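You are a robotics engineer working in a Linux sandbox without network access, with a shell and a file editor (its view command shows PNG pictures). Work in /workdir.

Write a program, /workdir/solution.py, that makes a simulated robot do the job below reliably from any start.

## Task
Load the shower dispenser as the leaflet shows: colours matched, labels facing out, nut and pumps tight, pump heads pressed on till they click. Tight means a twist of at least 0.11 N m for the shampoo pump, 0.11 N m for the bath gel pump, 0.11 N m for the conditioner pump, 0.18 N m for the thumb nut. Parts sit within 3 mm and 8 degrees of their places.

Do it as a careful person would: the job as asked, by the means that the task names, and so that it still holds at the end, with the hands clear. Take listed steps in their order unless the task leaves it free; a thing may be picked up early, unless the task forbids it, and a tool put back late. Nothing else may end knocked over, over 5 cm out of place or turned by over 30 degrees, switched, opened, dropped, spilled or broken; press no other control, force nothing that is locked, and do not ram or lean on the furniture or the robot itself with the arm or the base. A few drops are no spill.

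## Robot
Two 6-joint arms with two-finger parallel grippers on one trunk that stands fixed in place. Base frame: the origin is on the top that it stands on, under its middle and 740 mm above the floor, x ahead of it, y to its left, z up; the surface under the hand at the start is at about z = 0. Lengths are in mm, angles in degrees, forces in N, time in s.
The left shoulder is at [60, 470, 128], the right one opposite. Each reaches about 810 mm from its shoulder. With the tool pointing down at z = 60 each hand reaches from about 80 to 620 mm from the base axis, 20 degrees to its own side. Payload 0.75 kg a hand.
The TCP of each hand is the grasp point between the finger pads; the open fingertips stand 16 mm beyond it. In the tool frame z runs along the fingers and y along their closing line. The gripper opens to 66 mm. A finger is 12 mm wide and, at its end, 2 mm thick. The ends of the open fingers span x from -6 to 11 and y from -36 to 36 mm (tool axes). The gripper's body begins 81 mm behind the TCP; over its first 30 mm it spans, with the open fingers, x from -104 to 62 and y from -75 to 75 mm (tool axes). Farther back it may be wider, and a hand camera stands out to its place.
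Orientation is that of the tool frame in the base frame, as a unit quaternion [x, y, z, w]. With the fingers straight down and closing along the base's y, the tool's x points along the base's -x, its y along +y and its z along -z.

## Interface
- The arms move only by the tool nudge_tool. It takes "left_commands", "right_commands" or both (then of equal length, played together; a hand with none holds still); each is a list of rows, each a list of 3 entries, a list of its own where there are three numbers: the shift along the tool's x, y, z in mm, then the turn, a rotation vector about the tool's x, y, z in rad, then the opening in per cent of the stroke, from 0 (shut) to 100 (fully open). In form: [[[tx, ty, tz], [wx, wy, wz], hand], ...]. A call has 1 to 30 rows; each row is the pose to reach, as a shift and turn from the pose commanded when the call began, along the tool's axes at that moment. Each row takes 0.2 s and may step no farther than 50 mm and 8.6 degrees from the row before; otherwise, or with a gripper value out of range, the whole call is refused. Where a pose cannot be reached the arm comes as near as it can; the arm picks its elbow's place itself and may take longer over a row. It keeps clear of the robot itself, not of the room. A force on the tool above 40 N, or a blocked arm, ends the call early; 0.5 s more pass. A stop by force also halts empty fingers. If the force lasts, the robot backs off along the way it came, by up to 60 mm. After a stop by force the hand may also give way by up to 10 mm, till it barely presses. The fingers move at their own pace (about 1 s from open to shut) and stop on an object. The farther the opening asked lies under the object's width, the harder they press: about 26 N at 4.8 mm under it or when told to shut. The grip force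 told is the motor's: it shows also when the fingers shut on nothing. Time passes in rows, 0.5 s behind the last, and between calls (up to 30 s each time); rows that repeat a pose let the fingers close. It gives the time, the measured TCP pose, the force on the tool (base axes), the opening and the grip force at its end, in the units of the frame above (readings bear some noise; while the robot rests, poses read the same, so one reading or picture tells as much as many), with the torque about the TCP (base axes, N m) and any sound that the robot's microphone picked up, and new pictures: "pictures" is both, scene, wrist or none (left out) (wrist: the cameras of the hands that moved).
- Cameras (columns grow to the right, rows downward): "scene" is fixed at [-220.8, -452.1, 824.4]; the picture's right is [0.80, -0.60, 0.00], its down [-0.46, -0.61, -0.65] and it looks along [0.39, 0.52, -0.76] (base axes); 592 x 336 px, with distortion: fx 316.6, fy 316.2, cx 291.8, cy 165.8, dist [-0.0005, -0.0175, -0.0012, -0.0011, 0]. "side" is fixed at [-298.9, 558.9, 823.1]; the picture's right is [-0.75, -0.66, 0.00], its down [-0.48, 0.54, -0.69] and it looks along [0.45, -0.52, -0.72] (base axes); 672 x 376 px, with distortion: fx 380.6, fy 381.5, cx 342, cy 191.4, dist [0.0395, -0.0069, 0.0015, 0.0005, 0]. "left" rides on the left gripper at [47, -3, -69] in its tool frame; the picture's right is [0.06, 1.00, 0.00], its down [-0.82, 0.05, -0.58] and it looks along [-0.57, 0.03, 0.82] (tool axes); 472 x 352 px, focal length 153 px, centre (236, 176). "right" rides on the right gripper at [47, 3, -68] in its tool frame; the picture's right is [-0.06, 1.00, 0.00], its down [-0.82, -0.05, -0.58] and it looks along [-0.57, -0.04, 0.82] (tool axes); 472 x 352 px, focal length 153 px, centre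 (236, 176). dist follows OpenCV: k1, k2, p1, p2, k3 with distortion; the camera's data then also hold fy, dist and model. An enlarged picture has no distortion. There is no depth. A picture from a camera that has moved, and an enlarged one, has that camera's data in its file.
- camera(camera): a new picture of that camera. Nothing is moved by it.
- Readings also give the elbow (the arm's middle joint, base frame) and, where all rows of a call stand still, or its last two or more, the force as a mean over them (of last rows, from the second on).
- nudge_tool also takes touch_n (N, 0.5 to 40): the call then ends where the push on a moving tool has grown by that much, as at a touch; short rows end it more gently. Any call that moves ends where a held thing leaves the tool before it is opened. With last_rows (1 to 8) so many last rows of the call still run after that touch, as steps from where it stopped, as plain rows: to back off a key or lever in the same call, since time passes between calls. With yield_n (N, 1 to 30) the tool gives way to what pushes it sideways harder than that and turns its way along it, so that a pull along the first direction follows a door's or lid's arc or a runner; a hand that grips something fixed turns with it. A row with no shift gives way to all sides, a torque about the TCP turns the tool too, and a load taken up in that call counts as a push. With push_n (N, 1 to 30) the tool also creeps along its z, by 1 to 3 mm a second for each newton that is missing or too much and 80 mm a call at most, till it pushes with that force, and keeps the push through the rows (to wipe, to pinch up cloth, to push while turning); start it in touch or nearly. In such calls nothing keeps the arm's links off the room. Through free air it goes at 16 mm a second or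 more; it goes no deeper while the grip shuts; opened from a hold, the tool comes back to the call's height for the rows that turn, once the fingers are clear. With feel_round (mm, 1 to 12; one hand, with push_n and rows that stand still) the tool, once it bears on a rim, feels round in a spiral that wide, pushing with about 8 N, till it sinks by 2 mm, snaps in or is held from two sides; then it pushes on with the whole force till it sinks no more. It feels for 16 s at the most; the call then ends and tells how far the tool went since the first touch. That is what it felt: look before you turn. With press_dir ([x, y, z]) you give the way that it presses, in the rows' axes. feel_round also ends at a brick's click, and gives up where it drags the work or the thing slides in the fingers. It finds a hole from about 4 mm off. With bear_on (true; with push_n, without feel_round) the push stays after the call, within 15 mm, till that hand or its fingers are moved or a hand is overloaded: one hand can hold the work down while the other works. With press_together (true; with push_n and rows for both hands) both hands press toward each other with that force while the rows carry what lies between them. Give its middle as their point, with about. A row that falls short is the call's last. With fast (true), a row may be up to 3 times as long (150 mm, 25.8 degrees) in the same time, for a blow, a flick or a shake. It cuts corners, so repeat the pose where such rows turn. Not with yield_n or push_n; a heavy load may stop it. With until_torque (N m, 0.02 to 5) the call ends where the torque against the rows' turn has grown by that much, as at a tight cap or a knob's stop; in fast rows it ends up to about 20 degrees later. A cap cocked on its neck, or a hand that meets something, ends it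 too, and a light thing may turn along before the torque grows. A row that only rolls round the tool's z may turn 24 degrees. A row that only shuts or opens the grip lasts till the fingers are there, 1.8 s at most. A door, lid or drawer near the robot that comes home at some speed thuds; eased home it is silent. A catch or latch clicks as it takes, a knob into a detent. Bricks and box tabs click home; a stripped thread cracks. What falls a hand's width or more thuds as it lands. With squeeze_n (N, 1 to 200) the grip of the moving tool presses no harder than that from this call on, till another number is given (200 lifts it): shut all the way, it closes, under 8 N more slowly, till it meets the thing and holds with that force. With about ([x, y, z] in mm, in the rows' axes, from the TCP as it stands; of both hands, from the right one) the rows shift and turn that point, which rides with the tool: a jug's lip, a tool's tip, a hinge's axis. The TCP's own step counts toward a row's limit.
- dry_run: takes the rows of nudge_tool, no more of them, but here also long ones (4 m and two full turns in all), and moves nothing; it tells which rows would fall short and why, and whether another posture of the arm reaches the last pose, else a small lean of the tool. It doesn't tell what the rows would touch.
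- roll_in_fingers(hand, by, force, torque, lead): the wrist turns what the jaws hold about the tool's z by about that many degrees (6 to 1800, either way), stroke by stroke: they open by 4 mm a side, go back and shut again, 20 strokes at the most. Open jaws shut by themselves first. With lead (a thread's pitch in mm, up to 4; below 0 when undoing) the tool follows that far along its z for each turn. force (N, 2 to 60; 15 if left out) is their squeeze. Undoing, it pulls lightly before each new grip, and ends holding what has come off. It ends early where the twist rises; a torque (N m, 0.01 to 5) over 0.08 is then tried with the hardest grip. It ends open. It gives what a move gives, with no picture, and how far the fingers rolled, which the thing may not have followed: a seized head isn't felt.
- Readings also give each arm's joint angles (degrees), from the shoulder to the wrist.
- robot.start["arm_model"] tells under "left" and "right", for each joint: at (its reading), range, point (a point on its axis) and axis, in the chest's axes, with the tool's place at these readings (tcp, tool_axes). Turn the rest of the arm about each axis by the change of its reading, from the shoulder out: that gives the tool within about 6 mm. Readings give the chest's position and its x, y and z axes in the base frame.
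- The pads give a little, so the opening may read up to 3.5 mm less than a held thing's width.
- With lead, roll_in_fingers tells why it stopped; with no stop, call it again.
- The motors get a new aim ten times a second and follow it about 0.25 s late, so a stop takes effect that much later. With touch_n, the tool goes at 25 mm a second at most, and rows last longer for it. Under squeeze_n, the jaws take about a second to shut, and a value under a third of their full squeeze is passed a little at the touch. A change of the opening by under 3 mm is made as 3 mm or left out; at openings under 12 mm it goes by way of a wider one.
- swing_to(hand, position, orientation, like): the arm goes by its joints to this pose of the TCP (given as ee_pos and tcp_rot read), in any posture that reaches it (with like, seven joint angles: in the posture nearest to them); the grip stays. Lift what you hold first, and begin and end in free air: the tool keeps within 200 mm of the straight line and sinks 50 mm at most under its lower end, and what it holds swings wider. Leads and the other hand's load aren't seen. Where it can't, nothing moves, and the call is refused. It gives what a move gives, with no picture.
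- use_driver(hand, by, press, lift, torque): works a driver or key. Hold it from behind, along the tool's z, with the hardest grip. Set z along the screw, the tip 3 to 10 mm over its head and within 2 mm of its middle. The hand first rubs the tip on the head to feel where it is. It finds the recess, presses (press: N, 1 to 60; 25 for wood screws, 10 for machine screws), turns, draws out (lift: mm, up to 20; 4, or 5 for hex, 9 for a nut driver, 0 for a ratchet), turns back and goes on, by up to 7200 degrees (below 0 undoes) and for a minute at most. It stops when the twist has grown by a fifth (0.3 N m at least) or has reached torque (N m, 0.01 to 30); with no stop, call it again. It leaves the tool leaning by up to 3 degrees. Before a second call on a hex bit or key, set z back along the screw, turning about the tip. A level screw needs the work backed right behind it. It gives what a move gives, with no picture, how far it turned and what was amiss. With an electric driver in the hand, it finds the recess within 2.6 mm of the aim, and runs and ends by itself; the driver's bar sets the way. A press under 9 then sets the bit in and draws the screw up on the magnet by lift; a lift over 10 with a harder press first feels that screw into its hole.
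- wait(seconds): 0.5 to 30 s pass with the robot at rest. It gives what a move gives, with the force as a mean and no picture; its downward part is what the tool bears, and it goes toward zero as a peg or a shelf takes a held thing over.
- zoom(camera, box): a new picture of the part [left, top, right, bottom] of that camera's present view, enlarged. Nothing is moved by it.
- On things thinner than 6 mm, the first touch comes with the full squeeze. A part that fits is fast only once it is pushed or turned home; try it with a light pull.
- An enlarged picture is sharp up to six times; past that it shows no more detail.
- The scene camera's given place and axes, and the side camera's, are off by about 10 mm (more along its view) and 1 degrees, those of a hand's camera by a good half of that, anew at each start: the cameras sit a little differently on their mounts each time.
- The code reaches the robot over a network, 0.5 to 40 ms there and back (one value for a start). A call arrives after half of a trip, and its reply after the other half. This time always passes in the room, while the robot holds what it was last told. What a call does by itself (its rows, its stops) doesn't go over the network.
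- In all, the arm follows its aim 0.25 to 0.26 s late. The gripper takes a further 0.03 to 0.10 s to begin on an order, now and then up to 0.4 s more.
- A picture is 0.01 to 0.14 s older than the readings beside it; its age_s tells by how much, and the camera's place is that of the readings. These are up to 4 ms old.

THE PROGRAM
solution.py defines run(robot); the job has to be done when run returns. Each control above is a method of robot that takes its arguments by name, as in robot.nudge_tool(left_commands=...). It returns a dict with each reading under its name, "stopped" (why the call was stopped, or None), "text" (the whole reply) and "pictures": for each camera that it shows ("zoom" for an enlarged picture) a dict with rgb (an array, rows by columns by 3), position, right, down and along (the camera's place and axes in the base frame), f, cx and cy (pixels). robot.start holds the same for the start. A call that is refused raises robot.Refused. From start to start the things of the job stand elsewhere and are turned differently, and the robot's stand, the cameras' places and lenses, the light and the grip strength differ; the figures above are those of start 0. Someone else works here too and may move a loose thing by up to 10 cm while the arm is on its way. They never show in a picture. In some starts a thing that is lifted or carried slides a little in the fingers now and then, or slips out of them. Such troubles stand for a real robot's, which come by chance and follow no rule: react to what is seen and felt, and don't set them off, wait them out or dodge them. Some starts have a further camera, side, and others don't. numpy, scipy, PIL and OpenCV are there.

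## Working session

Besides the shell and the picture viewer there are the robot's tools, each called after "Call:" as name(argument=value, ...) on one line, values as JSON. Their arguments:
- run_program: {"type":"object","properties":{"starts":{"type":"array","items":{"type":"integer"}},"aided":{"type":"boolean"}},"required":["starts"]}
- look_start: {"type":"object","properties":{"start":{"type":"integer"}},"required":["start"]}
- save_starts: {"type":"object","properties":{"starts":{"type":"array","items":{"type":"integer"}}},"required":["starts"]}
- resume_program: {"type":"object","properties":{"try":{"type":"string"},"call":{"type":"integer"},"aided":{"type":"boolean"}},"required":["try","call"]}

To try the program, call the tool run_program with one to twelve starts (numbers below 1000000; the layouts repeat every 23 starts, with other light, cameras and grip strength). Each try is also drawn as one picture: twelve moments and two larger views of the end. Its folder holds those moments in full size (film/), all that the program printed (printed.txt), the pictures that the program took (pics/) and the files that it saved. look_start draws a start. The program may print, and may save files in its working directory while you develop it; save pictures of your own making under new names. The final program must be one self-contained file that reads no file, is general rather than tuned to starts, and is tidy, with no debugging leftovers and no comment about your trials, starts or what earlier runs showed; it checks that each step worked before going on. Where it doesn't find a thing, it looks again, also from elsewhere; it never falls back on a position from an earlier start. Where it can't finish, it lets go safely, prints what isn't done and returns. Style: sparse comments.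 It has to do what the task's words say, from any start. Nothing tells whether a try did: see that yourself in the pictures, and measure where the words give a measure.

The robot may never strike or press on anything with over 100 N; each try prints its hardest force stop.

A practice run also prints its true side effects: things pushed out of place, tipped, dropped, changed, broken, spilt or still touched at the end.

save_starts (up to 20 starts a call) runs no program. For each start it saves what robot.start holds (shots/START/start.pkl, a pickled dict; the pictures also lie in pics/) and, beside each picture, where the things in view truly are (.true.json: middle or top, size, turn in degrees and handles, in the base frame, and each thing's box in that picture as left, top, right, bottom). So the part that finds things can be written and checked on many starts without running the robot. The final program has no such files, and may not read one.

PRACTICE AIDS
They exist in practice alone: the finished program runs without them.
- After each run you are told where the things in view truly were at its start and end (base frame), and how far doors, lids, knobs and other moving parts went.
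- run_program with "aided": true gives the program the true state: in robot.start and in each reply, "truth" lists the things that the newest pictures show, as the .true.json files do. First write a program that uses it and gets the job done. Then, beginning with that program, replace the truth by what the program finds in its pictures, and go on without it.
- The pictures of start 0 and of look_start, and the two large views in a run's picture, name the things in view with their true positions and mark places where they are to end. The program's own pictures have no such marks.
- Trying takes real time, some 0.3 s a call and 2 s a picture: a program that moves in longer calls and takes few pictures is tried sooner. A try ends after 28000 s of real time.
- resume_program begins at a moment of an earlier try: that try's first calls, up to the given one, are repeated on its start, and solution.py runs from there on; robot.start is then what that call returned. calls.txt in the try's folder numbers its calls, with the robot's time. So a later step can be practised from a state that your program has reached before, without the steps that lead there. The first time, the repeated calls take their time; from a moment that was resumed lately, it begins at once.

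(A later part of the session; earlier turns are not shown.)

```bash
cd /workdir && cat src/cell.py src/find.py src/shapes.py
```

```text
from find import *


# ---------------------------------------------------------------- the work place

COLOURS = {'green': 'shampoo', 'orange': 'bath gel', 'pink': 'conditioner'}
UP, ROUND = np.array([0, 0, 1.0]), list(range(0, 360, 15))
TILTS = (0, -10, 10, -20, 20, -27, 27, -33, 33)
LOOKOUTS = (150, 70, 0), (60, 180, 70), (80, 300, 0), (280, 330, 0), (250, 160, -70)


def grasps(points, width, pad, yaws, tilts=TILTS, skews=((0, 0),)):
    """Tool poses on a part; the pads meet it at one of the points, pad mm beyond the TCP.

    With a skew (mm, degrees) the hand is rolled and comes off-centre, and the fingers draw the part in as they shut."""
    return [SimpleNamespace(T=pose(p, down(rad(yaw), (0, rad(tilt))) @ rx(rad(roll))) @ pose([-2.4, 0, -pad]), width=width, pad=pad,
                            skew=pose(rz(rad(yaw)) @ [0, aside, 0]), opening=min(STROKE, width + 16 + 2 * abs(aside)),
                            cost=(abs(aside) + abs(roll)) / 6 + max(0, pad - 10) / 2)
            for p, yaw, tilt, (aside, roll) in itertools.product(points, yaws, tilts, skews)]


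def both_ways(*yaws):
    return [yaw + flip for yaw in yaws for flip in (0, 180)]


def kind(shape, grasps, spare=(), level=0.0, white=None, turns=(0,)):
    """spare: grasps that only serve to move it on the table; turns: the turns that make no difference."""
    solids = shape.solids + (white.solids if white else [])
    whole, outside, width = Shape(solids, holes=shape.holes), skin(solids, 10), grasps[0].width
    return SimpleNamespace(**locals())


KINDS = {
    'bottle': kind(BOTTLE, grasps([(0, 0, 88)], 42, 8, (90, 270)), grasps([(0, 0, 88)], 42, 8, (0, 180))),
    'yoke': kind(YOKE, grasps([(0, y, 2) for y in (-31, 31)], 40, 14, (90, 270), TILTS[:5]), level=8),
    'nut': kind(NUT, grasps([(0, 0, 10)], 26.4, 8, ROUND, TILTS[:5]), turns=ROUND),
    'pump': kind(COLLAR, grasps([(0, 0, 10.5)], 31, 9, ROUND), level=RACK_TOP, white=STEM, turns=ROUND),
    'head': kind(HEAD, grasps([(0, 0, 17)], 25.2, 7, both_ways(0, -15, 15, -30, 30)), [
        *grasps([(0, 0, 17)], 25.2, 10, both_ways(-30, 30, -42, 42), TILTS[:7], ((0, 0), (8, 0), (-8, 0), (8, 12), (-8, -12), (15, 10), (-15, -10))),
        *(g for pad in (8, 12) for g in grasps([(-10.8, 0, 16.5)], 46.8, pad, both_ways(90, 78, 102), TILTS, ((0, 0), (0, 12), (0, -12))))]),
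}


class Part(Thing):
    def __init__(self, sort, tint):
        self.sort, self.kind, self.fitted, self.shots, self.last, self.turned, self.tried = sort, KINDS[sort], None, [], None, 0.0, []
        super().__init__(self.kind.whole, None, tint)
        self.name = f"{COLOURS.get(tint, '')} {sort}".strip()

    def lose(self):
        self.last, self.T, self.fitted = self.last if self.T is None else self.T[:3, 3] * [1, 1, 0], None, None

    def focus(self, T=None):
        """The points that a close picture should take in."""
        P = self.shape.points
        return apply(self.T if T is None else T, P[P[:, 2] >= 0])

    def pieces(self, T=None):
        T = self.T if T is None else T
        return [Thing(self.kind.shape, T, self.tint)] + ([Thing(self.kind.white, T)] if self.kind.white else [])


class Patch:
    """A low obstacle, known by the spots of the table that it covers."""

    def __init__(self, spots, height):
        self.spots, self.height = np.vstack([spots, [1e4, 1e4]]), height

    def distance(self, P):
        return np.maximum(cKDTree(self.spots).query(P[:, :2])[0] - 1, P[:, 2] - self.height).min()


class Lost(Trouble):
    """A part is not where it was thought to be."""


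class Cell:
    """What stands where, and moving and looking among it."""

    def __init__(self, robot):
        self.robot, self.arms = robot, [Arm(robot, 'left'), Arm(robot, 'right')]
        self.calib = Calibration(self.arms)
        self.parts = {(sort, tint): Part(sort, tint) for sort, tints in (
            ('bottle', COLOURS), ('pump', COLOURS), ('yoke', ['black']), ('head', COLOURS), ('nut', ['brass'])) for tint in tints}
        self.fixed, self.rest, self.active, self.shots = [Thing(STAND, pose())], [], None, []

    @property
    def base(self):
        return Thing(BASE, self.calib.base)

    def things(self, *but):
        """All that is known to stand about, except for the given parts."""
        for p in self.parts.values():
            if p.fitted is not None:
                p.T = self.calib.base @ p.fitted
        held = [a.held for a in self.arms]
        return self.fixed + [self.base] + [p for p in self.parts.values() if p.T is not None and p not in but and p not in held]

    def nearest(self, p):
        return min(self.arms, key=lambda arm: norm(arm.shoulder - p))

    def gaps(self, P, *but):
        """Distance of the points from each obstacle; the last is the space behind the base, where the leaflet stands."""
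        return np.array([t.distance(P) for t in self.things(*but) + self.rest + [Thing(BEHIND, self.calib.base)]])

    def room(self, arm, T, P, *but):
        """The same for points that ride with the tool at this pose; the forearm counts against the robot's stand."""
        gaps, joints = self.gaps(apply(T, P), *but), arm.chain(arm.ik(T))[2]
        gaps[0] = min(gaps[0], STAND.distance(np.linspace(joints[2], joints[3], 12), 70).min() - 38)
        return gaps

    def use(self, arm):
        """One arm works at a time; the other is parked."""
        if self.active not in (None, arm):
            self.park(self.active)
        self.active = arm
        arm.reset_aim()

    def route(self, arm, goal, opening):
        """Postures that lead over everything that is in the way; None if there are none."""
        P = hand_points(round(max(arm.opening, opening or 0)))
        if arm.held:
            P = np.vstack([P, apply(arm.hold, arm.held.kind.outside)])
        need = np.minimum(np.minimum(self.room(arm, arm.T, P), self.room(arm, goal, P)) - 3, 14)
        far = norm((goal - arm.T)[:2, 3]) > 50
        lowest = NECK + 12 - min(apply(T, P)[:, 2].min() - T[2, 3] for T in (arm.T, goal)) if far else 0
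        least, best = 7, None
        for detour, z in itertools.product((False, True), [lowest] + [z for z in range(90, 361, 30) if z > lowest]):
            stops = [arm.T, arm.raised(arm.T, z), arm.raised(goal, z), goal]
            if detour:
                stops.insert(2, arm.unpolar(np.r_[rad(-55) * arm.side, 330, (arm.polar(stops[1]) + arm.polar(stops[2]))[2:] / 2]))
            path = [q for A, B in zip(stops, stops[1:]) if norm(A - B) > 1e-6 for q in arm.arc(B, A)]
            short = 0
            for T in (arm.fk(a + (b - a) * u) for a, b in zip([arm.q] + path, path) for u in (0.5, 1)):
                short = max(short, (need - self.room(arm, T, P)).max(), np.inf if arm.slack(T) < -3 else 0)
                if short >= least:
                    break
            if short < least and path and "robot's body" in arm.rehearse(path):
                short += 5
            if short < least:
                least, best = short - 1, path
            if least < 1:
                break
        return best

    def go(self, arm, *goals, opening=None):
        """Move to the first of the goals that there is a free way to."""
        self.use(arm)
        for path in (self.route(arm, goal, opening) for goal in goals):
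            if path:
                arm.must(arm.follow(path, grip=opening and 100 * opening / STROKE))
                arm.confirm_aim()
            if path is not None:
                return
        raise Trouble('there is no free way')

    def park(self, arm):
        self.active = None
        self.go(arm, pose([290, 450 * arm.side, 320], down(0)))
        self.active = None

    def visit(self, arm, target, offset):
        """Bring the hand's camera near target + offset, with the target in its free view."""
        options = []
        for pull, yaw, tilt in itertools.product(range(0, 300, 25), rad(np.arange(-150, 151, 30)), rad([-30, -15, 0, 15])):
            eye = target + offset + rz(arm.bearing(target)) @ [-pull, 0, 0]
            R = down(arm.bearing(eye) + yaw, (0, tilt))
            x, y, z = R.T @ (target - eye)
            cost = (np.arctan2(-x, z) - 0.12) ** 2 / 0.03 + np.arctan2(y, z) ** 2 / 0.2 + (yaw / 2) ** 2 + (tilt / 0.5) ** 2 + pull / 25
            options.append((cost, pose(eye - R @ arm.mount[:3, 3], R)))
        free = (T for _, T in sorted(options, key=lambda o: o[0])
                if arm.slack(T) > 2 and self.room(arm, T, hand_points(STROKE))[:-1].min() > 15)
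        self.go(arm, *itertools.islice(free, 12), opening=STROKE)

    def tour(self, arm):
        """Go round the lookouts and give a picture from each."""
        for x, y, yaw in LOOKOUTS:
            p = np.array([x, y * arm.side, 320])
            self.go(arm, pose(p, down(arm.bearing(p) + rad(yaw) * arm.side)), opening=STROKE)
            yield arm.snap()

    def calibrate(self, arm):
        shots, close, seen = [], [], False
        for pic in self.tour(arm):
            shots.append(pic)
            arm.table = table_colour([p.rgb for p in shots])
            if len(shots) in (1, 4):
                self.calib.see_fingers(arm.snap(np.array([apply(arm.T, [2, y, 8]) for y in (-42, 42)]), 14))
            seen = self.see_base(arm, close) or seen if seen else self.calib.find_base(arm.place_picture(pic))
        if not seen:
            raise Trouble('the base is not to be seen')
        for offset in (-110, 0, 265), (0, 0, 275), (70, 0, 275):
            self.visit(arm, apply(self.calib.base, [15, 0, 25]), self.calib.base[:3, :3] @ offset)
            shots.append(arm.snap())
            self.see_base(arm, close)
        for pic in shots + close:
            pic.table, pic.masks = arm.table, {}
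        self.shots += shots
        return close

    def see_base(self, arm, kept=None):
        pic = arm.snap(self.base.corners(), 8)
        good = self.calib.see_base(pic, [t for t in self.things() if t.shape is not BASE])
        if good and kept is not None:
            kept.append(pic)
        return good

    def survey(self):
        for arm in self.arms:
            arm.reset_aim()
            arm.must(arm.follow(arm.arc(arm.raised(arm.T, 300))))
            arm.must(arm.follow(arm.arc(pose([290, 450 * arm.side, 320], down(0)))))
        self.read_tags([pic for arm in self.arms for pic in self.calibrate(arm)])
        for pic in self.shots:
            pic.arm.place_picture(pic)
        for part in self.parts.values():
            self.spot(part, self.shots)
        pumps = np.array([p.T[:3, 3] for p in self.parts.values() if p.sort == 'pump' and p.T is not None])
        if len(pumps) > 1:
            along = np.linalg.svd(pumps - pumps.mean(0))[2][0]
            self.fixed.append(Thing(RACK, pose([*pumps.mean(0)[:2], 0], rz(np.arctan2(along[0], -along[1]))), 'wood'))

    def read_tags(self, pics):
        """Which pocket has which colour on its tag."""
        spots = np.array([[(-28, y + dy, z) for dy in (-15, -8, 0, 8, 15) for z in (17, 28)] for y in (PITCH, 0, -PITCH)])
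        hues = np.zeros((3, 2))
        for pic in pics:
            pic.arm.place_picture(pic)
            P, eye = apply(self.calib.base, spots), apply(inv(self.calib.base), pic.eye)
            if in_view(pic, P.reshape(-1, 3)).all():
                hue = np.median(pic.sample(np.dstack(pic.chroma()[:2]), pic.project(P)), 1)
                hues += (hue - hue.mean(0)) * max(0, (-28 - eye[0]) / norm(eye)) ** 2
        usual = {'green': (-0.27, 0.15), 'orange': (0.42, 0.15), 'pink': (0.49, -0.05)}
        order = max(itertools.permutations(COLOURS), key=lambda tints: (hues * [usual[t] for t in tints]).sum())
        if not hues.any():
            raise Trouble('the colour tags are not to be seen')
        self.pocket = dict(zip(order, (PITCH, 0, -PITCH)))

    def on_table(self, T):
        """Rules out what is seen in the leaflet or far off."""
        x, y, _ = apply(inv(self.calib.base), T[:3, 3])
        return -330 < x < 230 and abs(y) < 560

    def spot(self, part, pics):
        T, score = detect(part.pieces()[0], [pose([0, 0, part.kind.level])], pics, self.things(part), self.on_table)
        part.T, part.shots = T if score > 0.18 else None, list(pics)
        return part.T is not None

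    def locate(self, part):
        """Search for a missing part, first round where it was last and then everywhere."""
        if part.T is not None:
            return
        pics, arms = [], self.arms
        if part.last is not None:
            arms = sorted(arms, key=lambda arm: norm(arm.shoulder - part.last))
            for offset in (0, 0, 320), (-100, 40, 290), (90, -40, 290):
                self.visit(arms[0], part.last, np.array(offset))
                pics.append(arms[0].snap())
            if self.spot(part, pics):
                return
        for arm in arms:
            pics += self.tour(arm)
            if self.spot(part, pics):
                return
        raise Trouble(f'the {part.name} is not to be found')

    def look(self, arm, part, cov, rough=False):
        """Measure a part afresh, given how far off it may be."""
        pivot = apply(part.T, part.kind.shape.points.mean(0))
        pic = arm.snap(part.focus(), 10 if rough else 5)
        others = [pic.fingers] + [t for t in self.things(part) if norm(t.T[:2, 3] - pivot[:2]) < 220]
        cov = cov + self.calib.doubt(pic, pivot)
        found = fit(part.pieces(), [pic], cov, pivot, others, rough)
        T = found.move @ part.T
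        if found.share < 0.5 or (contrast(part.pieces(T)[0], pic, others[1:]) or 0) < 0.15:
            raise Lost(f'the {part.name} is not where it was')
        part.T = T
        return pic
from calib import *


# ---------------------------------------------------------------- finding things

def contrast(thing, pic, others=()):
    """How well the thing's colour fills its outline and ends there."""
    P, normal, outer = outline(thing, pic, [pic.fingers, *others], 1.5)
    if outer.sum() < 8:
        return None
    uv, normal, m = pic.project(P[outer])[None], normal[outer], pic.mask(thing.tint)
    reach = max(1.5, 0.14 * norm(uv[0].std(0)))
    return float((pic.sample(m, uv - reach * normal) - pic.sample(m, uv + reach * normal)).mean())


def in_view(pic, P, others=()):
    ok = pic.inside(pic.project(P), 5)
    for other in [pic.fingers, *others]:
        if ok.any():
            ok[ok] = ~other.hides(pic.eye, P[ok], 2)
    return ok


def candidates(thing, rest, pics, others):
    """Poses, resting so, that put the thing on a patch of its colour in most pictures."""
    P = apply(rest, thing.shape.cloud(70))
    core, size = P.mean(0), np.sqrt(2 * P.var(0).sum())
    spots = []
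    for pic in pics:
        _, _, stats, middles = cv2.connectedComponentsWithStats(np.uint8(pic.mask(thing.tint) > 0.42))
        p = pic.on_level(middles[1:], core[2])
        area = stats[1:, 4] / (pic.f * size / np.maximum((p - pic.eye) @ pic.T[:3, 2], 1)) ** 2
        p = p[(area > 0.2) & (area < 6) & (norm(p - pic.eye, axis=1) < 650) & (stats[1:, 4] > 5)]
        spots += list(p[in_view(pic, p, others)])
    if not spots:
        return
    spots, count = np.array(spots), len(P)
    P = np.vstack([P, apply(rest, thing.shape.cloud(50, 12, 24))])
    turns = np.array([rz(a) for a in rad(np.arange(0, 360, 15))])
    Q = spots[:, None, None] + ((P - core) @ turns.transpose(0, 2, 1))[None]
    cover, seen = np.zeros(Q.shape[:2]), np.full(len(spots), 0.7)
    for pic in pics:
        weight = in_view(pic, spots, others) * (350 / np.maximum(norm(spots - pic.eye, axis=1), 350)) ** 3
        m = pic.sample(pic.mask(thing.tint), pic.project(Q).reshape(len(spots), -1, 2)).reshape(Q.shape[:3])
        cover, seen = cover + weight[:, None] * (m[..., :count].mean(2) - 0.8 * m[..., count:].mean(2)), seen + weight
    cover /= seen[:, None]
    for _ in range(4):
        i, k = np.unravel_index(cover.argmax(), cover.shape)
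        if cover[i, k] > 0.08:
            yield pose(spots[i] - turns[k] @ core, turns[k]) @ rest, spots[i], size
        cover[norm(spots - spots[i], axis=1) < size] = 0


def detect(thing, rests, pics, others=(), allowed=lambda T: True):
    """The likeliest pose of a thing among its ways of resting, and a score for it (0 to 1)."""
    best = None, 0.0
    for T, spot, size in (c for rest in rests for c in candidates(thing, rest, pics, others)):
        near = sorted((p for p in pics if in_view(p, spot[None], others)[0]), key=lambda p: norm(p.eye - spot))[:4]
        x, _ = rough_fit([thing.at(T)], near, spread(3 + size / 6, 2, 0.3, 14), spot, others, 200)
        T = motion(x, spot) @ T
        scores = [c for c in (contrast(thing.at(T), p, others) for p in near) if c is not None]
        score = sum(scores) / (len(scores) + 0.5)
        if score > best[1] and allowed(T):
            best = T, score
    return best
from vis import *


# ---------------------------------------------------------------- the parts

PITCH, FLOOR, RIM, SHOULDER, NECK, STUD_X, STUD_TOP, RACK_TOP = 60.0, 8.0, 34.8, 105.5, 126.0, 52.0, 129.0, 112.3


def hole(r, z, at=(0, 0), outline=False):
    return border(ring(r, z, at, 24), (0, 1), (-1, 0), outline)


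def base_shape():
    """Origin under the middle pocket; the post stands at +x."""
    wide, long, top, rim, bore, low = 28.0, 88.1, RIM, 23.7, 22.0, RIM - 2.5
    solids = [block(-33, 69.1, -109.7, 109.7, 2, 9, 1), turned([(8.9, 9), (8.9, 113.5)], (STUD_X, 0)),
              turned([(2.8, 113.5), (2.8, STUD_TOP - 0.6), (2.2, STUD_TOP)], (STUD_X, 0))]
    solids += [turned([(4, 9), (4, 10.3)], (x, y)) for x in (-24.8, 60) for y in (-100.3, 100.3)]
    walls = [(bore, wide, 3 - long, long - 3), (3 - wide, wide - 3, PITCH + bore, long), (-wide, wide, bore, PITCH - bore)]
    for s in 1, -1:
        for box, bevel in zip(walls, (rim - bore) * np.array([[1, 0, 0, 0], [0, 0, 1, 0], [0, 0, 1, -1]])):
            solids.append(Solid(np.vstack([oblong(*box, FLOOR), oblong(*box, low), oblong(*(box + bevel), top)]) * [s, s, 1], False))
    edges = border(ring(8.9, 113.5, (STUD_X, 0))) + border(ring(2.5, STUD_TOP, (STUD_X, 0), 12)) + border(oblong(-wide, wide, -long, long, top, 5))
    for y in -PITCH, 0, PITCH:
        edges += border(oblong(-rim, rim, y - rim, y + rim, top, 2), (0, 1), (-0.8, 0.6))
        edges += border(oblong(-bore, bore, y - bore, y + bore, low, 1.5), (-0.8, 0.6), (-1, 0))
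    return Shape(solids, edges)


def bottle_shape():
    """The label is on the -x face."""
    levels = [(0, 1), (1, 0), (101, 0), (103.7, 0.75), (105.7, 2.8), (106.5, 5.6)]
    body = Solid(np.vstack([oblong(i - 21, 21 - i, i - 21, 21 - i, z, max(4.2 - i, 0.5)) for z, i in levels]))
    label = [np.array([-21.05, y, z]) for y, z in ((-16.3, 38.7), (16.3, 38.7), (16.3, 92.3), (-16.3, 92.3))]
    return Shape([body, turned([(11.7, 106.5), (11.7, NECK - 0.7), (11.2, NECK)])],
                 hole(8.9, NECK) + [(a, b, [-1, 0, 0], [-1, 0, 0], False) for a, b in zip(label, label[1:] + label[:1])])


def yoke_shape():
    """Origin under the middle hole; the tab points to +x."""
    tab = np.array([[20, -20, 5], [64, -11.9, 5], [64, 11.9, 5], [20, 20, 5]])
    loop = np.vstack([oblong(-20, 20, -88, 88, 5, 7.8), tab])
    edges = border(loop, outline=True) + border(loop - [0, 0, 5], (0, -1), (1, 0), True)
    holes = [((0, y), 12.85) for y in (-PITCH, 0, PITCH)] + [((STUD_X, 0), 3.8)]
    for at, r in holes:
        edges += hole(r, 5, at, True) + border(ring(r, 0, at, 24), (0, -1), (-1, 0), True)
    return Shape([block(-20, 20, -88, 88, 0, 5, 7.8, False), Solid(np.vstack([tab, tab - [0, 0, 5]]), False)], edges, holes)


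def head_shape():
    """The spout points to -x."""
    spout = [(x, y, z) for x, i in ((-10, 0), (-33, 0), (-34.2, 1)) for y, z, _ in oblong(i - 3.9, 3.9 - i, 13 + i, 19.9 - i, 0, 1.5 - i)]
    return Shape([turned([(12.1, 12.4), (12.6, 12.9), (12.6, 19), (10.6, 21)]), turned([(9.5, 0), (9.5, 12.4)]), Solid(spout)],
                 border(ring(10.6, 21), (0, 1), (0.7, 0.7)))


def finger_shape(opening):
    """Both fingers, in the tool frame."""
    solids, edges = [], []
    for s in 1, -1:
        tip, knuckle, root = ([np.array([2.4 + x, s * (opening / 2 + y), z]) for x, y in ((a, near), (b, far), (-b, far), (-a, near))]
                              for a, b, near, far, z in ((5.06, 5.06, 0, 1.5, 16), (16, 11.2, 3.07, 14.6, -14), (27, 20, 3.07, 22, -42)))
        solids += [Solid(tip + knuckle, False), Solid(knuckle + root + [p - [0, 0, 28] for p in root], False)]
        inner, outer, front = [0, -s, 0], [0, s, 0.3], [1, 0, 0.3]
        edges += [(tip[1], knuckle[1], front, outer, True), (tip[0], tip[1], front, [0, 0, 1], True),
                  (tip[0], tip[3], inner, [0, 0, 1], True), (tip[3], knuckle[3], inner, [-1, 0, 0.3], True),
                  (tip[0], knuckle[0], inner, front, True)]
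    return Shape(solids, edges)


BASE, BOTTLE, YOKE, HEAD = base_shape(), bottle_shape(), yoke_shape(), head_shape()
NUT = Shape([turned([(12.8, 5.2), (13.2, 5.7), (13.2, 14.7), (13, 15)]), turned([(7, 0), (7, 5.2)])], hole(3.3, 15) + border(ring(13, 15)))
COLLAR = Shape([turned([(15.5, 0), (15.6, 16.4), (14.58, 17.6)])], border(ring(14.58, 17.6), (0, 1), (0.7, 0.7)))
STEM = Shape([turned([(4.06, 17.6), (4.06, 34.7), (3.03, 35.7)]), turned([(7.54, -18.3), (7.54, 0)]), turned([(2.47, -102.3), (2.47, -18.3)])],
             border(ring(3.03, 35.7, n=16), (0, 1), (0.7, 0.7)))
RACK = Shape([block(-21.4, 21.4, -89, 89, 96, RACK_TOP, 1), block(-26, 26, -104, 104, 0, 3, 1)]
             + [block(-19.6, 19.6, y - 3.6, y + 3.6, 3, 96) for y in (-85.5, 85.5)],
             border(oblong(-21.4, 21.4, -89, 89, RACK_TOP)) + border(oblong(-26, 26, -104, 104, 3)))
HAND_BODY = [block(-20, 20, -72, 72, -92, -70), block(-32, 22, -30, 30, -200, -92),
             block(-110, -30, -22, 22, -145, -95), block(40, 62, -8, 8, -86, -63)]
STAND = Shape([turned([(48, 0), (48, 25), (25, 60), (25, 110)]), Solid(np.vstack([ring(26, 90), ring(30, 600, (-177, 0))]))]
              + [turned(p, (60, y)) for y in (-470, 470) for p in ([(100, 0), (100, 8)], [(62, 0), (62, 165)])])
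SHUNNED = Shape([turned([(106, 0), (106, 10), (84, 60), (84, 125), (72, 165)], (60, y)) for y in (-470, 470)])
BEHIND = Shape([Solid([(x, y, z) for x, z in ((150, 0), (285, 270), (500, 270), (500, 0)) for y in (-450, 450)])])


def skin(solids, step):
    """Points along the edges of convex pieces."""
    P = []
    for s in solids:
        for a, b in {tuple(sorted(e)) for f in ConvexHull(s.points).simplices for e in zip(f, np.roll(f, 1))}:
            P.append(np.linspace(s.points[a], s.points[b], 2 + int(norm(s.points[a] - s.points[b]) / step)))
    P = np.vstack(P)
    return P[np.unique((P / step * 2).round(), axis=0, return_index=True)[1]]


@functools.lru_cache
def hand_points(opening):
    fingers = finger_shape(opening).solids
    return np.vstack([skin(fingers[::2], 6), skin(fingers[1::2], 14), skin(HAND_BODY, 20)])
```

```bash
cd /workdir && cat src/arm.py src/geo.py src/calib.py
```

```text
from shapes import *


# ---------------------------------------------------------------- arms

UPPER, FORE, HAND, STROKE = np.array([59.55, 0, 300]), 300.0, 199.8, 66.0
LOWEST, HIGHEST = rad([-171, -100, 28, -100, 12, -171]), rad([171, 66, 172, 100, 122, 171])
FRICTION = rad([0.11, 0.7, 0.48, 0.12, 0.14, 0.17])
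GIVE = rad([0.5, 0.25, 0.27, 0.5, 0.47, 0.5]) / 1000
WRIST_STIFFNESS = 0.157  # N m per degree


class Trouble(Exception):
    pass


def down(yaw, tilt=(0, 0)):
    """Fingers down; tilt is a turn about the tool's x and y."""
    return rz(yaw) @ ry(np.pi) @ rot([tilt[0], tilt[1], 0])


class Arm:
    """Joint readings plus their offsets are q; aim is what the motors were last told."""

    def __init__(self, robot, name):
        self.robot, self.name = robot, name
        self.side = 1 if name == 'left' else -1
        self.shoulder = np.array([60.0, 470.0 * self.side, 128.0])
        s = self.side
        self.mount = self.given_mount = pose([46.6, -3.0 * s, -68.6], Rotation.from_matrix(
            [[0.0597 * s, -0.8165, -0.5743], [0.9982, 0.0488 * s, 0.0345 * s], [0, -0.5752, 0.818]]).as_matrix())
        self.offset, self.grip, self.lost, self.allowed = np.zeros(6), 100.0, True, {}
        self.held, self.grasp, self.hold, self.turn, self.drift, self.heard = None, None, pose(), pose(), pose(), ''
        self.table, self.lens = (0.07, 0.19, 4.9), Picture(robot.start['pictures'][name])
        self.read(robot.start)
        self.aim = self.motors.copy()

    def chain(self, q):
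        s = -self.side
        R1 = rz(s * q[0])
        R2, R3 = R1 @ ry(q[1]), R1 @ ry(q[1] + q[2])
        R4 = R3 @ rz(s * q[3])
        R6 = R4 @ ry(q[4]) @ rz(s * q[5])
        elbow = self.shoulder + R2 @ UPPER
        wrist = elbow + R3[:, 2] * FORE
        axes = np.array([[0, 0, s], R1[:, 1], R1[:, 1], s * R3[:, 2], R4[:, 1], s * R6[:, 2]])
        return pose(wrist + R6[:, 2] * HAND, R6), axes, np.array([self.shoulder] * 2 + [elbow] + [wrist] * 3)

    def fk(self, q):
        return self.chain(q)[0]

    def jacobian(self, q, point=(0, 0, 0)):
        T, axes, pivots = self.chain(q)
        return np.vstack([np.cross(axes, apply(T, point) - pivots).T, axes.T])

    def ik(self, T):
        s, w = -self.side, T[:3, 3] - T[:3, 2] * HAND - self.shoulder
        a, r, upper, kink = np.arctan2(w[1], w[0]), norm(w[:2]), norm(UPPER), np.arctan2(UPPER[0], UPPER[2])
        bend = np.arccos(np.clip((w @ w - upper ** 2 - FORE ** 2) / (2 * upper * FORE), -1, 1))
        q2 = np.arctan2(r, w[2]) - np.arctan2(FORE * np.sin(bend), upper + FORE * np.cos(bend)) - kink
        M = (rz(a) @ ry(q2 + bend + kink)).T @ T[:3, :3]
        return np.array([s * a, q2, bend + kink, s * np.arctan2(M[1, 2], M[0, 2]),
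                         np.arccos(np.clip(M[2, 2], -1, 1)), s * np.arctan2(M[2, 1], -M[2, 0])])

    def slack(self, T):
        """Degrees by which the joints stay within their working range at this pose."""
        q = self.ik(T)
        return deg(min((q - LOWEST).min(), (HIGHEST - q).min()))

    def sag(self, q):
        T, axes, pivots = self.chain(q)
        levers = np.cross(pivots[3] + 110 * T[:3, 2] - pivots, [0, 0, -1.0])
        return (levers * axes).sum(1) * rad([0, 1.95, 1.55, 3.0, 2.0, 0]) / 1000

    def read(self, reply):
        n = self.name
        q = rad(np.delete(reply[n + '_joint angles'], 2))
        miss = gap(pose(reply[n + '_ee_pos'], Rotation.from_quat(reply[n + '_tcp_rot']).as_matrix()), self.fk(q))
        J, w = self.jacobian(q), 1 / np.square([0.06] * 3 + [rad(0.05)] * 3)
        self.motors = q + np.linalg.solve((J.T * w) @ J + np.eye(6) / rad(0.04) ** 2, (J.T * w) @ miss)
        self.opening, self.squeeze, self.reply = reply[n + '_opening'], reply[n + '_gripper_force'], reply
        self.heard += str(reply.get('heard') or '')

    @property
    def q(self):
        return self.motors + self.offset

    @property
    def T(self):
        return self.fk(self.q)

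    def strain(self):
        """How far each joint is held off its rest."""
        return self.motors - self.sag(self.motors) - self.aim

    def rows(self, aims):
        start = inv(self.fk(self.aim))
        return {self.name + '_commands': [[D[:3, 3].round(3).tolist(), rotvec(D[:3, :3]).round(6).tolist(), self.grip]
                                          for D in (start @ self.fk(q) for q in aims)]}

    def send(self, aims, grip=None, **options):
        """Play motor aims, one a row. A stop leaves the true aim unknown."""
        self.grip = self.grip if grip is None else float(np.clip(grip, 0, 100))
        for k in range(0, len(aims), 30):
            self.read(self.robot.nudge_tool(**self.rows(aims[k:k + 30]), **options))
            self.aim = np.array(aims[k:k + 30][-1])
            if self.reply['stopped'] or 'out of reach' in self.reply['text']:
                self.lose_aim()
                return False
        return True

    def rehearse(self, path):
        """What the robot, which keeps clear of its own body, says to these postures."""
        return self.robot.dry_run(**self.rows([q - self.offset - self.sag(q) for q in path[::-1 - len(path) // 30][::-1]]))['text']

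    def reaches(self, T):
        """Whether the hand can come down to this pose, by way of a swing close to the shoulder."""
        key = (T.round(2) + 0.0).tobytes()
        if key not in self.allowed:
            hubs = [self.unpolar(np.r_[v[0], 280, 470, v[3], 0, 0]) for v in (self.polar(self.T), self.polar(T))]
            stops = [self.T, *hubs, self.raised(T, 260)]
            path = [q for A, B in zip(stops, stops[1:]) for q in self.arc(B, A)]
            self.allowed[key] = 'posture' not in self.rehearse(path + [self.ik(shifted(T, rz(self.bearing(T[:3, 3])) @ [-2, 0, -4]))])
        return self.allowed[key]

    def must(self, went):
        if not went:
            raise Trouble(f"the {self.name} arm was stopped: {self.reply['stopped'] or 'out of reach'}")

    def set_opening(self, opening):
        return self.send([self.aim], 100 * opening / STROKE)

    def lose_aim(self):
        self.aim, self.lost = self.motors - self.sag(self.motors), True

    def confirm_aim(self):
        """In free air: give the motors their aim as an absolute pose, since the rows only add up."""
        T = self.fk(self.aim)
        try:
            self.read(self.robot.swing_to(hand=self.name, position=T[:3, 3].round(2).tolist(), like=np.insert(deg(self.aim), 2, 0).tolist(),
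                                          orientation=Rotation.from_matrix(T[:3, :3]).as_quat().round(6).tolist()))
            self.lost = False
        except self.robot.Refused:
            self.lost = True

    def reset_aim(self):
        if self.lost:
            self.lose_aim()
            self.confirm_aim()

    def rows_to(self, start, aim, step):
        A, B = self.fk(start), self.fk(aim)
        n = max(1, int(np.ceil(norm(B[:3, 3] - A[:3, 3]) / step)), int(np.ceil(deg(norm(rotvec(A[:3, :3].T @ B[:3, :3]))) / 8.2)))
        return [start + (aim - start) * (k + 1) / n for k in range(n)]

    def follow(self, path, step=40.0, grip=None, **options):
        """Go through joint postures that lie close together, leading each joint by its friction."""
        aims, last, lead = [self.aim], self.q, -self.strain()
        for q in path:
            lead = np.clip(lead + 2 * (q - last), -FRICTION, FRICTION)
            aims += self.rows_to(aims[-1], q - self.offset - self.sag(q) + lead, step + 8)
            last = q
        return self.send(aims[1:], grip, **options)

    def line(self, goal, step=40.0, start=None):
        """Postures along the straight way to a pose."""
        A = self.T if start is None else start
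        d = gap(goal, A)
        n = max(1, int(np.ceil(norm(d[:3]) / step)), int(np.ceil(deg(norm(d[3:])) / 7)))
        return [self.ik(pose(A[:3, 3] + d[:3] * k / n, rot(d[3:] * k / n) @ A[:3, :3])) for k in range(1, n + 1)]

    def move(self, goal, step=40.0, grip=None, **options):
        return self.follow(self.line(goal, step), step, grip, **options)

    def polar(self, T):
        """Bearing, radius and height of the wrist, then the tool's yaw against that bearing and its tilt."""
        w = T[:3, 3] - T[:3, 2] * HAND - self.shoulder
        bearing = np.arctan2(w[1], w[0])
        x, y, z, s = Rotation.from_matrix(down(bearing).T @ T[:3, :3]).as_quat(canonical=True)
        yaw = -2 * np.arctan2(z, s)
        return np.array([bearing, norm(w[:2]), w[2], yaw, *rotvec(down(bearing + yaw).T @ T[:3, :3])[:2]])

    def unpolar(self, v):
        R = down(v[0] + v[3], v[4:])
        return pose(self.shoulder + rz(v[0]) @ [v[1], 0, v[2]] + R[:, 2] * HAND, R)

    def arc(self, goal, start=None, step=42.0):
        """Postures along a sweep round the shoulder."""
        a, b = self.polar(self.T if start is None else start), self.polar(goal)
        T = [self.unpolar(v) for v in np.linspace(a, b, 7)]
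        d = np.array([gap(A, B) for A, B in zip(T, T[1:])])
        n = max(1, int(np.ceil(6 * max(norm(d[:, :3], axis=1).max() / step, deg(norm(d[:, 3:], axis=1).max()) / 7.5))))
        return [self.ik(self.unpolar(v)) for v in np.linspace(a, b, n + 1)[1:]]

    def bearing(self, p):
        return np.arctan2(p[1] - self.shoulder[1], p[0] - self.shoulder[0])

    def above(self, T, rise):
        """The pose lifted; close to the arm's foot it also has to move outward."""
        outward = 0.3 * (norm(T[:2, 3] - self.shoulder[:2]) < 150)
        return shifted(T, rise * rz(self.bearing(T[:3, 3])) @ [outward, 0, 1])

    def raised(self, T, z):
        """The pose lifted to at least that height, and drawn in as far as it must be to reach it."""
        T = shifted(T, [0, 0, max(0, z - T[2, 3])])
        for _ in range(30):
            if self.ik(T)[2] > LOWEST[2]:
                break
            T = shifted(T, rz(self.bearing(T[:3, 3])) @ [-8, 0, 0])
        return T

    def lean_on(self, q, force, point=(0, 0, 0)):
        """The motors' aim that pushes with this force (base axes) at posture q."""
        torque = self.jacobian(q, point)[:3].T @ force
        return q - self.offset - self.sag(q) + GIVE * torque + FRICTION * np.tanh(torque / 300)

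    def push(self, q, force):
        """Bear on what is gripped at posture q; the last joint stays."""
        return self.send([np.r_[self.lean_on(q, force)[:5], self.aim[5]]])

    def rest_at(self, T):
        """Aim the motors, without any lead, at the place and axis of this pose; the last joint stays."""
        q = self.ik(T)
        return self.send(self.rows_to(self.aim, np.r_[(q - self.offset - self.sag(q))[:5], self.aim[5]], 10))

    def roll(self, angle, step=22.0, **options):
        """Turn the last joint alone to this angle; clockwise from above counts up."""
        aim = np.r_[self.aim[:5], -self.side * rad(angle)]
        return self.send(np.linspace(self.aim, aim, 2 + int(deg(abs(aim - self.aim)[5]) / step))[1:], **options)

    @property
    def rolled(self):
        return -self.side * deg(self.motors[5])

    @property
    def twist(self):
        return self.side * deg(self.strain()[5]) * WRIST_STIFFNESS

    def miss(self, goal, point=(0, 0, 0)):
        return gap(goal @ pose(point), self.T @ pose(point))

    def correct(self, goal, point=(0, 0, 0), scale=(0.3, 0.8, 0.7), rows=1):
        """One fine step; scale is the error that counts sideways, in height and in angle."""
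        J, e = self.jacobian(self.q, point), self.miss(goal, point)
        w = 1 / np.square([scale[0], scale[0], scale[1]] + [rad(scale[2])] * 3)
        strain, best = self.strain(), None
        for use in np.ndindex(2, 2, 2, 2, 2, 2):
            k = np.flatnonzero(use)
            dq = np.zeros(6)
            dq[k] = np.linalg.solve((J[:, k].T * w) @ J[:, k] + 1e-6 * np.eye(len(k)), (J[:, k].T * w) @ e)
            scatter = rad(0.07) + 0.12 * np.maximum(FRICTION + np.sign(dq) * strain, 0)
            cost = w @ (e - J @ dq) ** 2 + w @ (J[:, k] ** 2 @ scatter[k] ** 2)
            if best is None or cost < best[0]:
                best = cost, dq
        dq = self.want = best[1]
        lead = np.where(dq == 0, np.clip(-strain, -0.6 * FRICTION, 0.6 * FRICTION),
                        np.sign(dq) * np.clip(-strain * np.sign(dq), 0.9 * FRICTION, 2.2 * FRICTION))
        aim = self.motors + dq - self.sag(self.motors + dq) + lead
        return self.send([self.aim + (aim - self.aim) * (k + 1) / rows for k in range(rows)])

    def settle(self, goal, point=(0, 0, 0), side=0.6, height=1.0, angle=1.2, tries=8):
        for _ in range(tries):
            e = self.miss(goal, point)
            if norm(e[:2]) < side and abs(e[2]) < height and deg(norm(e[3:])) < angle:
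                return True
            if not self.correct(goal, point, (side, height, angle), 1 + int(norm(e[:3]) / 15 + deg(norm(e[3:])) / 5)):
                break
        return False

    def snap(self, P=None, pad=6):
        """A picture of this hand's camera, enlarged round the points if there are any."""
        if P is None:
            return self.picture(self.robot.camera(camera=self.name)['pictures'][self.name])
        self.lens.T, size = self.T @ self.mount, np.array([self.lens.w, self.lens.h])
        uv = np.clip(self.lens.project(P), 0, size)
        half = np.clip((np.ptp(uv, axis=0) / 2 + pad) / size, 1 / 12, 0.5).max() * size
        middle = np.clip((uv.min(0) + uv.max(0)) / 2, half, size - half)
        box = np.clip([middle - half, middle + half], 0, size).ravel().round(2).tolist()
        return self.picture(self.robot.zoom(camera=self.name, box=box)['pictures']['zoom'])

    def picture(self, data):
        pic = Picture(data, self.table)
        pic.arm, pic.motors, pic.opening = self, self.ik(pic.T @ inv(self.given_mount)), self.opening
        return self.place_picture(pic)

    def place_picture(self, pic):
        """Set the camera's place by the corrected joints and mount."""
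        pic.tool = self.fk(pic.motors + self.offset)
        pic.T, pic.fingers = pic.tool @ self.mount, Thing(finger_shape(pic.opening), pic.tool, 'black')
        return pic
import functools
import itertools
from types import SimpleNamespace

import cv2
import numpy as np
from scipy.spatial import ConvexHull, cKDTree
from scipy.spatial.transform import Rotation

rad, deg, norm = np.radians, np.degrees, np.linalg.norm


# ---------------------------------------------------------------- geometry

def rot(v):
    return cv2.Rodrigues(np.asarray(v, float))[0]


def rotvec(R):
    return Rotation.from_matrix(R).as_rotvec()


def rx(a):
    return rot([a, 0, 0])


def ry(a):
    return rot([0, a, 0])


def rz(a):
    return rot([0, 0, a])


def pose(p=(0, 0, 0), R=None):
    T = np.eye(4)
    T[:3, 3] = p
    if R is not None:
        T[:3, :3] = R
    return T


def inv(T):
    return pose(-T[:3, :3].T @ T[:3, 3], T[:3, :3].T)


def apply(T, P):
    return np.asarray(P, float) @ T[:3, :3].T + T[:3, 3]


def shifted(T, d):
    return pose(T[:3, 3] + d, T[:3, :3])


def motion(x, pivot):
    """Shift x[:3] and turn x[3:] about the pivot, as a transform."""
    R = rot(x[3:])
    return pose(pivot + x[:3] - R @ pivot, R)


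def gap(A, B):
    """Shift and turn that take pose B to pose A."""
    return np.r_[A[:3, 3] - B[:3, 3], rotvec(A[:3, :3] @ B[:3, :3].T)]


def skew(v):
    return np.array([[0, -v[2], v[1]], [v[2], 0, -v[0]], [-v[1], v[0], 0]])


def lever(d):
    """Refers a small shift and turn to a point that lies d farther on."""
    A = np.eye(6)
    A[:3, 3:] = -skew(d)
    return A


def spread(xy, z, tilt, turn):
    return np.diag(np.square([xy, xy, z, rad(tilt), rad(tilt), rad(turn)]))


def heading(T):
    return np.arctan2(T[1, 0], T[0, 0])


def lean(T):
    return deg(np.arccos(np.clip(T[2, 2], -1, 1)))


def wrap(a):
    return (a + np.pi) % (2 * np.pi) - np.pi


def ramp(x, lo, hi):
    return np.clip((x - lo) / (hi - lo), 0, 1)
from arm import *


# ---------------------------------------------------------------- calibration

class Calibration:
    """Joint offsets and camera mounts of both arms, and the base's place, from views of base and fingers."""

    def __init__(self, arms):
        self.arms, self.views, self.x = arms, [], np.zeros(27)
        self.prior = np.diag(np.square(np.r_[np.tile(np.r_[rad([2.0] * 6), 4, 4, 6, rad([0.7] * 3)], 2), 500, 500, 3]))
        self.cov = self.prior

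    @property
    def base(self):
        return pose([*self.x[24:26], 0], rz(self.x[26]))

    def rates(self, pic, pivot, joints=True, base=False):
        """How a point that is fixed in the picture moves with each unknown."""
        H, k = np.zeros((6, 27)), 12 * self.arms.index(pic.arm)
        if joints:
            H[:, k:k + 6] = pic.arm.jacobian(pic.motors + pic.arm.offset, apply(inv(pic.tool), pivot))
        H[:, k + 6:k + 12] = lever(pivot - pic.eye) @ np.kron(np.eye(2), pic.T[:3, :3])
        if base:
            H[:, 24:] = -lever(pivot - self.base[:3, 3])[:, [0, 1, 5]]
        return H

    def play(self, H):
        return H[:, np.r_[0:6, 12:18]] @ H[:, np.r_[0:6, 12:18]].T * rad(0.1) ** 2 + spread(0.25, 0.25, 0.08, 0.08)

    def doubt(self, pic, pivot, **options):
        """Covariance of where a known thing appears to be in this picture."""
        H = self.rates(pic, pivot, **options)
        return H @ self.cov @ H.T + self.play(H)

    def add(self, pic, T, found, fingers=False):
        T = found.move @ T
        self.views.append((pic, inv(pic.T) @ T, apply(inv(T), found.pivot + found.x[:3]), found.info, fingers))
        for _ in range(3):
            A = np.linalg.inv(self.prior)
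            b = -A @ np.r_[self.x[:24], 0, 0, 0]
            for pic, seen, point, info, fingers in self.views:
                pic.arm.place_picture(pic)
                seen, known = pic.T @ seen @ pose(point), (pic.tool if fingers else self.base) @ pose(point)
                H, miss = self.rates(pic, seen[:3, 3], not fingers, not fingers), gap(seen, known)
                W = np.linalg.solve(np.eye(6) + info @ self.play(H), info)
                W = W / (1 + miss @ W @ miss / 30) if _ else W
                A, b = A + H.T @ W @ H, b - H.T @ W @ miss
            self.cov = np.linalg.inv(A)
            self.x += self.cov @ b
            for arm, x in zip(self.arms, self.x[:24].reshape(2, 12)):
                arm.offset, arm.mount = x[:6].copy(), arm.given_mount @ pose(x[6:9], rot(x[9:]))
        for view in self.views:
            view[0].arm.place_picture(view[0])

    def see_fingers(self, pic):
        pivot = apply(pic.tool, [0, 0, 12])
        found = fit([pic.fingers], [pic], self.doubt(pic, pivot, joints=False), pivot, rough=True)
        if found.share > 0.6:
            self.add(pic, pic.tool, found, True)
        return found.share > 0.6

    def see_base(self, pic, others=(), least=0.6):
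        pivot = apply(self.base, [15, 0, 25])
        cov = 2 * self.doubt(pic, pivot, base=True)
        found = fit([Thing(BASE, self.base)], [pic], cov, pivot, [pic.fingers, *others], rough=np.trace(cov[:3, :3]) > 25)
        good = found.share > least and found.count > 150
        if good:
            self.add(pic, self.base, found)
        return good

    def find_base(self, pic):
        found, T = search_base(pic)
        good = found.share > 0.82 and found.count > 150
        if good:
            if not any(not view[4] for view in self.views):
                self.x[24:] = *(found.move @ T)[:2, 3], heading(found.move @ T)
            self.add(pic, T, found)
        return good


def search_base(pic):
    """Match the pockets' rims over the whole picture; gives the best fit and the pose that it started from."""
    grid = np.stack(np.meshgrid(np.arange(-120, 440, 2.0), np.arange(-360, 360, 2.0), RIM), -1)[:, :, 0]
    uv = pic.project(grid)
    field = edge_field(pic.sample(pic.rgb, uv), 1.2) * np.float32(pic.inside(uv))[..., None]
    rims = np.array([e[:6] for e in BASE.edges if abs(e[2] - RIM) < 1]).reshape(-1, 2, 3)[..., :2]
    scores = []
    for yaw in rad(np.arange(0, 180, 4)):
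        for scale in 0.46, 0.5, 0.54:
            template = np.zeros((111, 111, 2), np.float32)
            for a, b in rims @ rz(yaw)[:2, :2].T * scale + 55:
                turn = 2 * np.arctan2(*(b - a)[::-1])
                cv2.line(template, a.round().astype(int), b.round().astype(int), (-np.cos(turn), -np.sin(turn)))
            _, score, _, (u, v) = cv2.minMaxLoc(cv2.matchTemplate(field, template, cv2.TM_CCORR))
            scores.append((score / norm(template, axis=2).sum(), yaw, scale, grid[v + 55, u + 55]))
    _, yaw, scale, p = max(scores, key=lambda s: s[0])
    p, fits = pic.eye + (p - pic.eye) * 0.5 / scale, []
    for flip in 0, np.pi:
        T, A = pose(p - [0, 0, RIM], rz(yaw + flip)), lever(p - pic.eye)
        cov = spread(2, 2, 3, 2) + np.pad(np.outer(p - pic.eye, p - pic.eye) * 0.03 ** 2, (0, 3))
        fits.append((fit([Thing(BASE, T)], [pic], cov, p, [pic.fingers], rough=True), T))
    return max(fits, key=lambda f: f[0].share)
```

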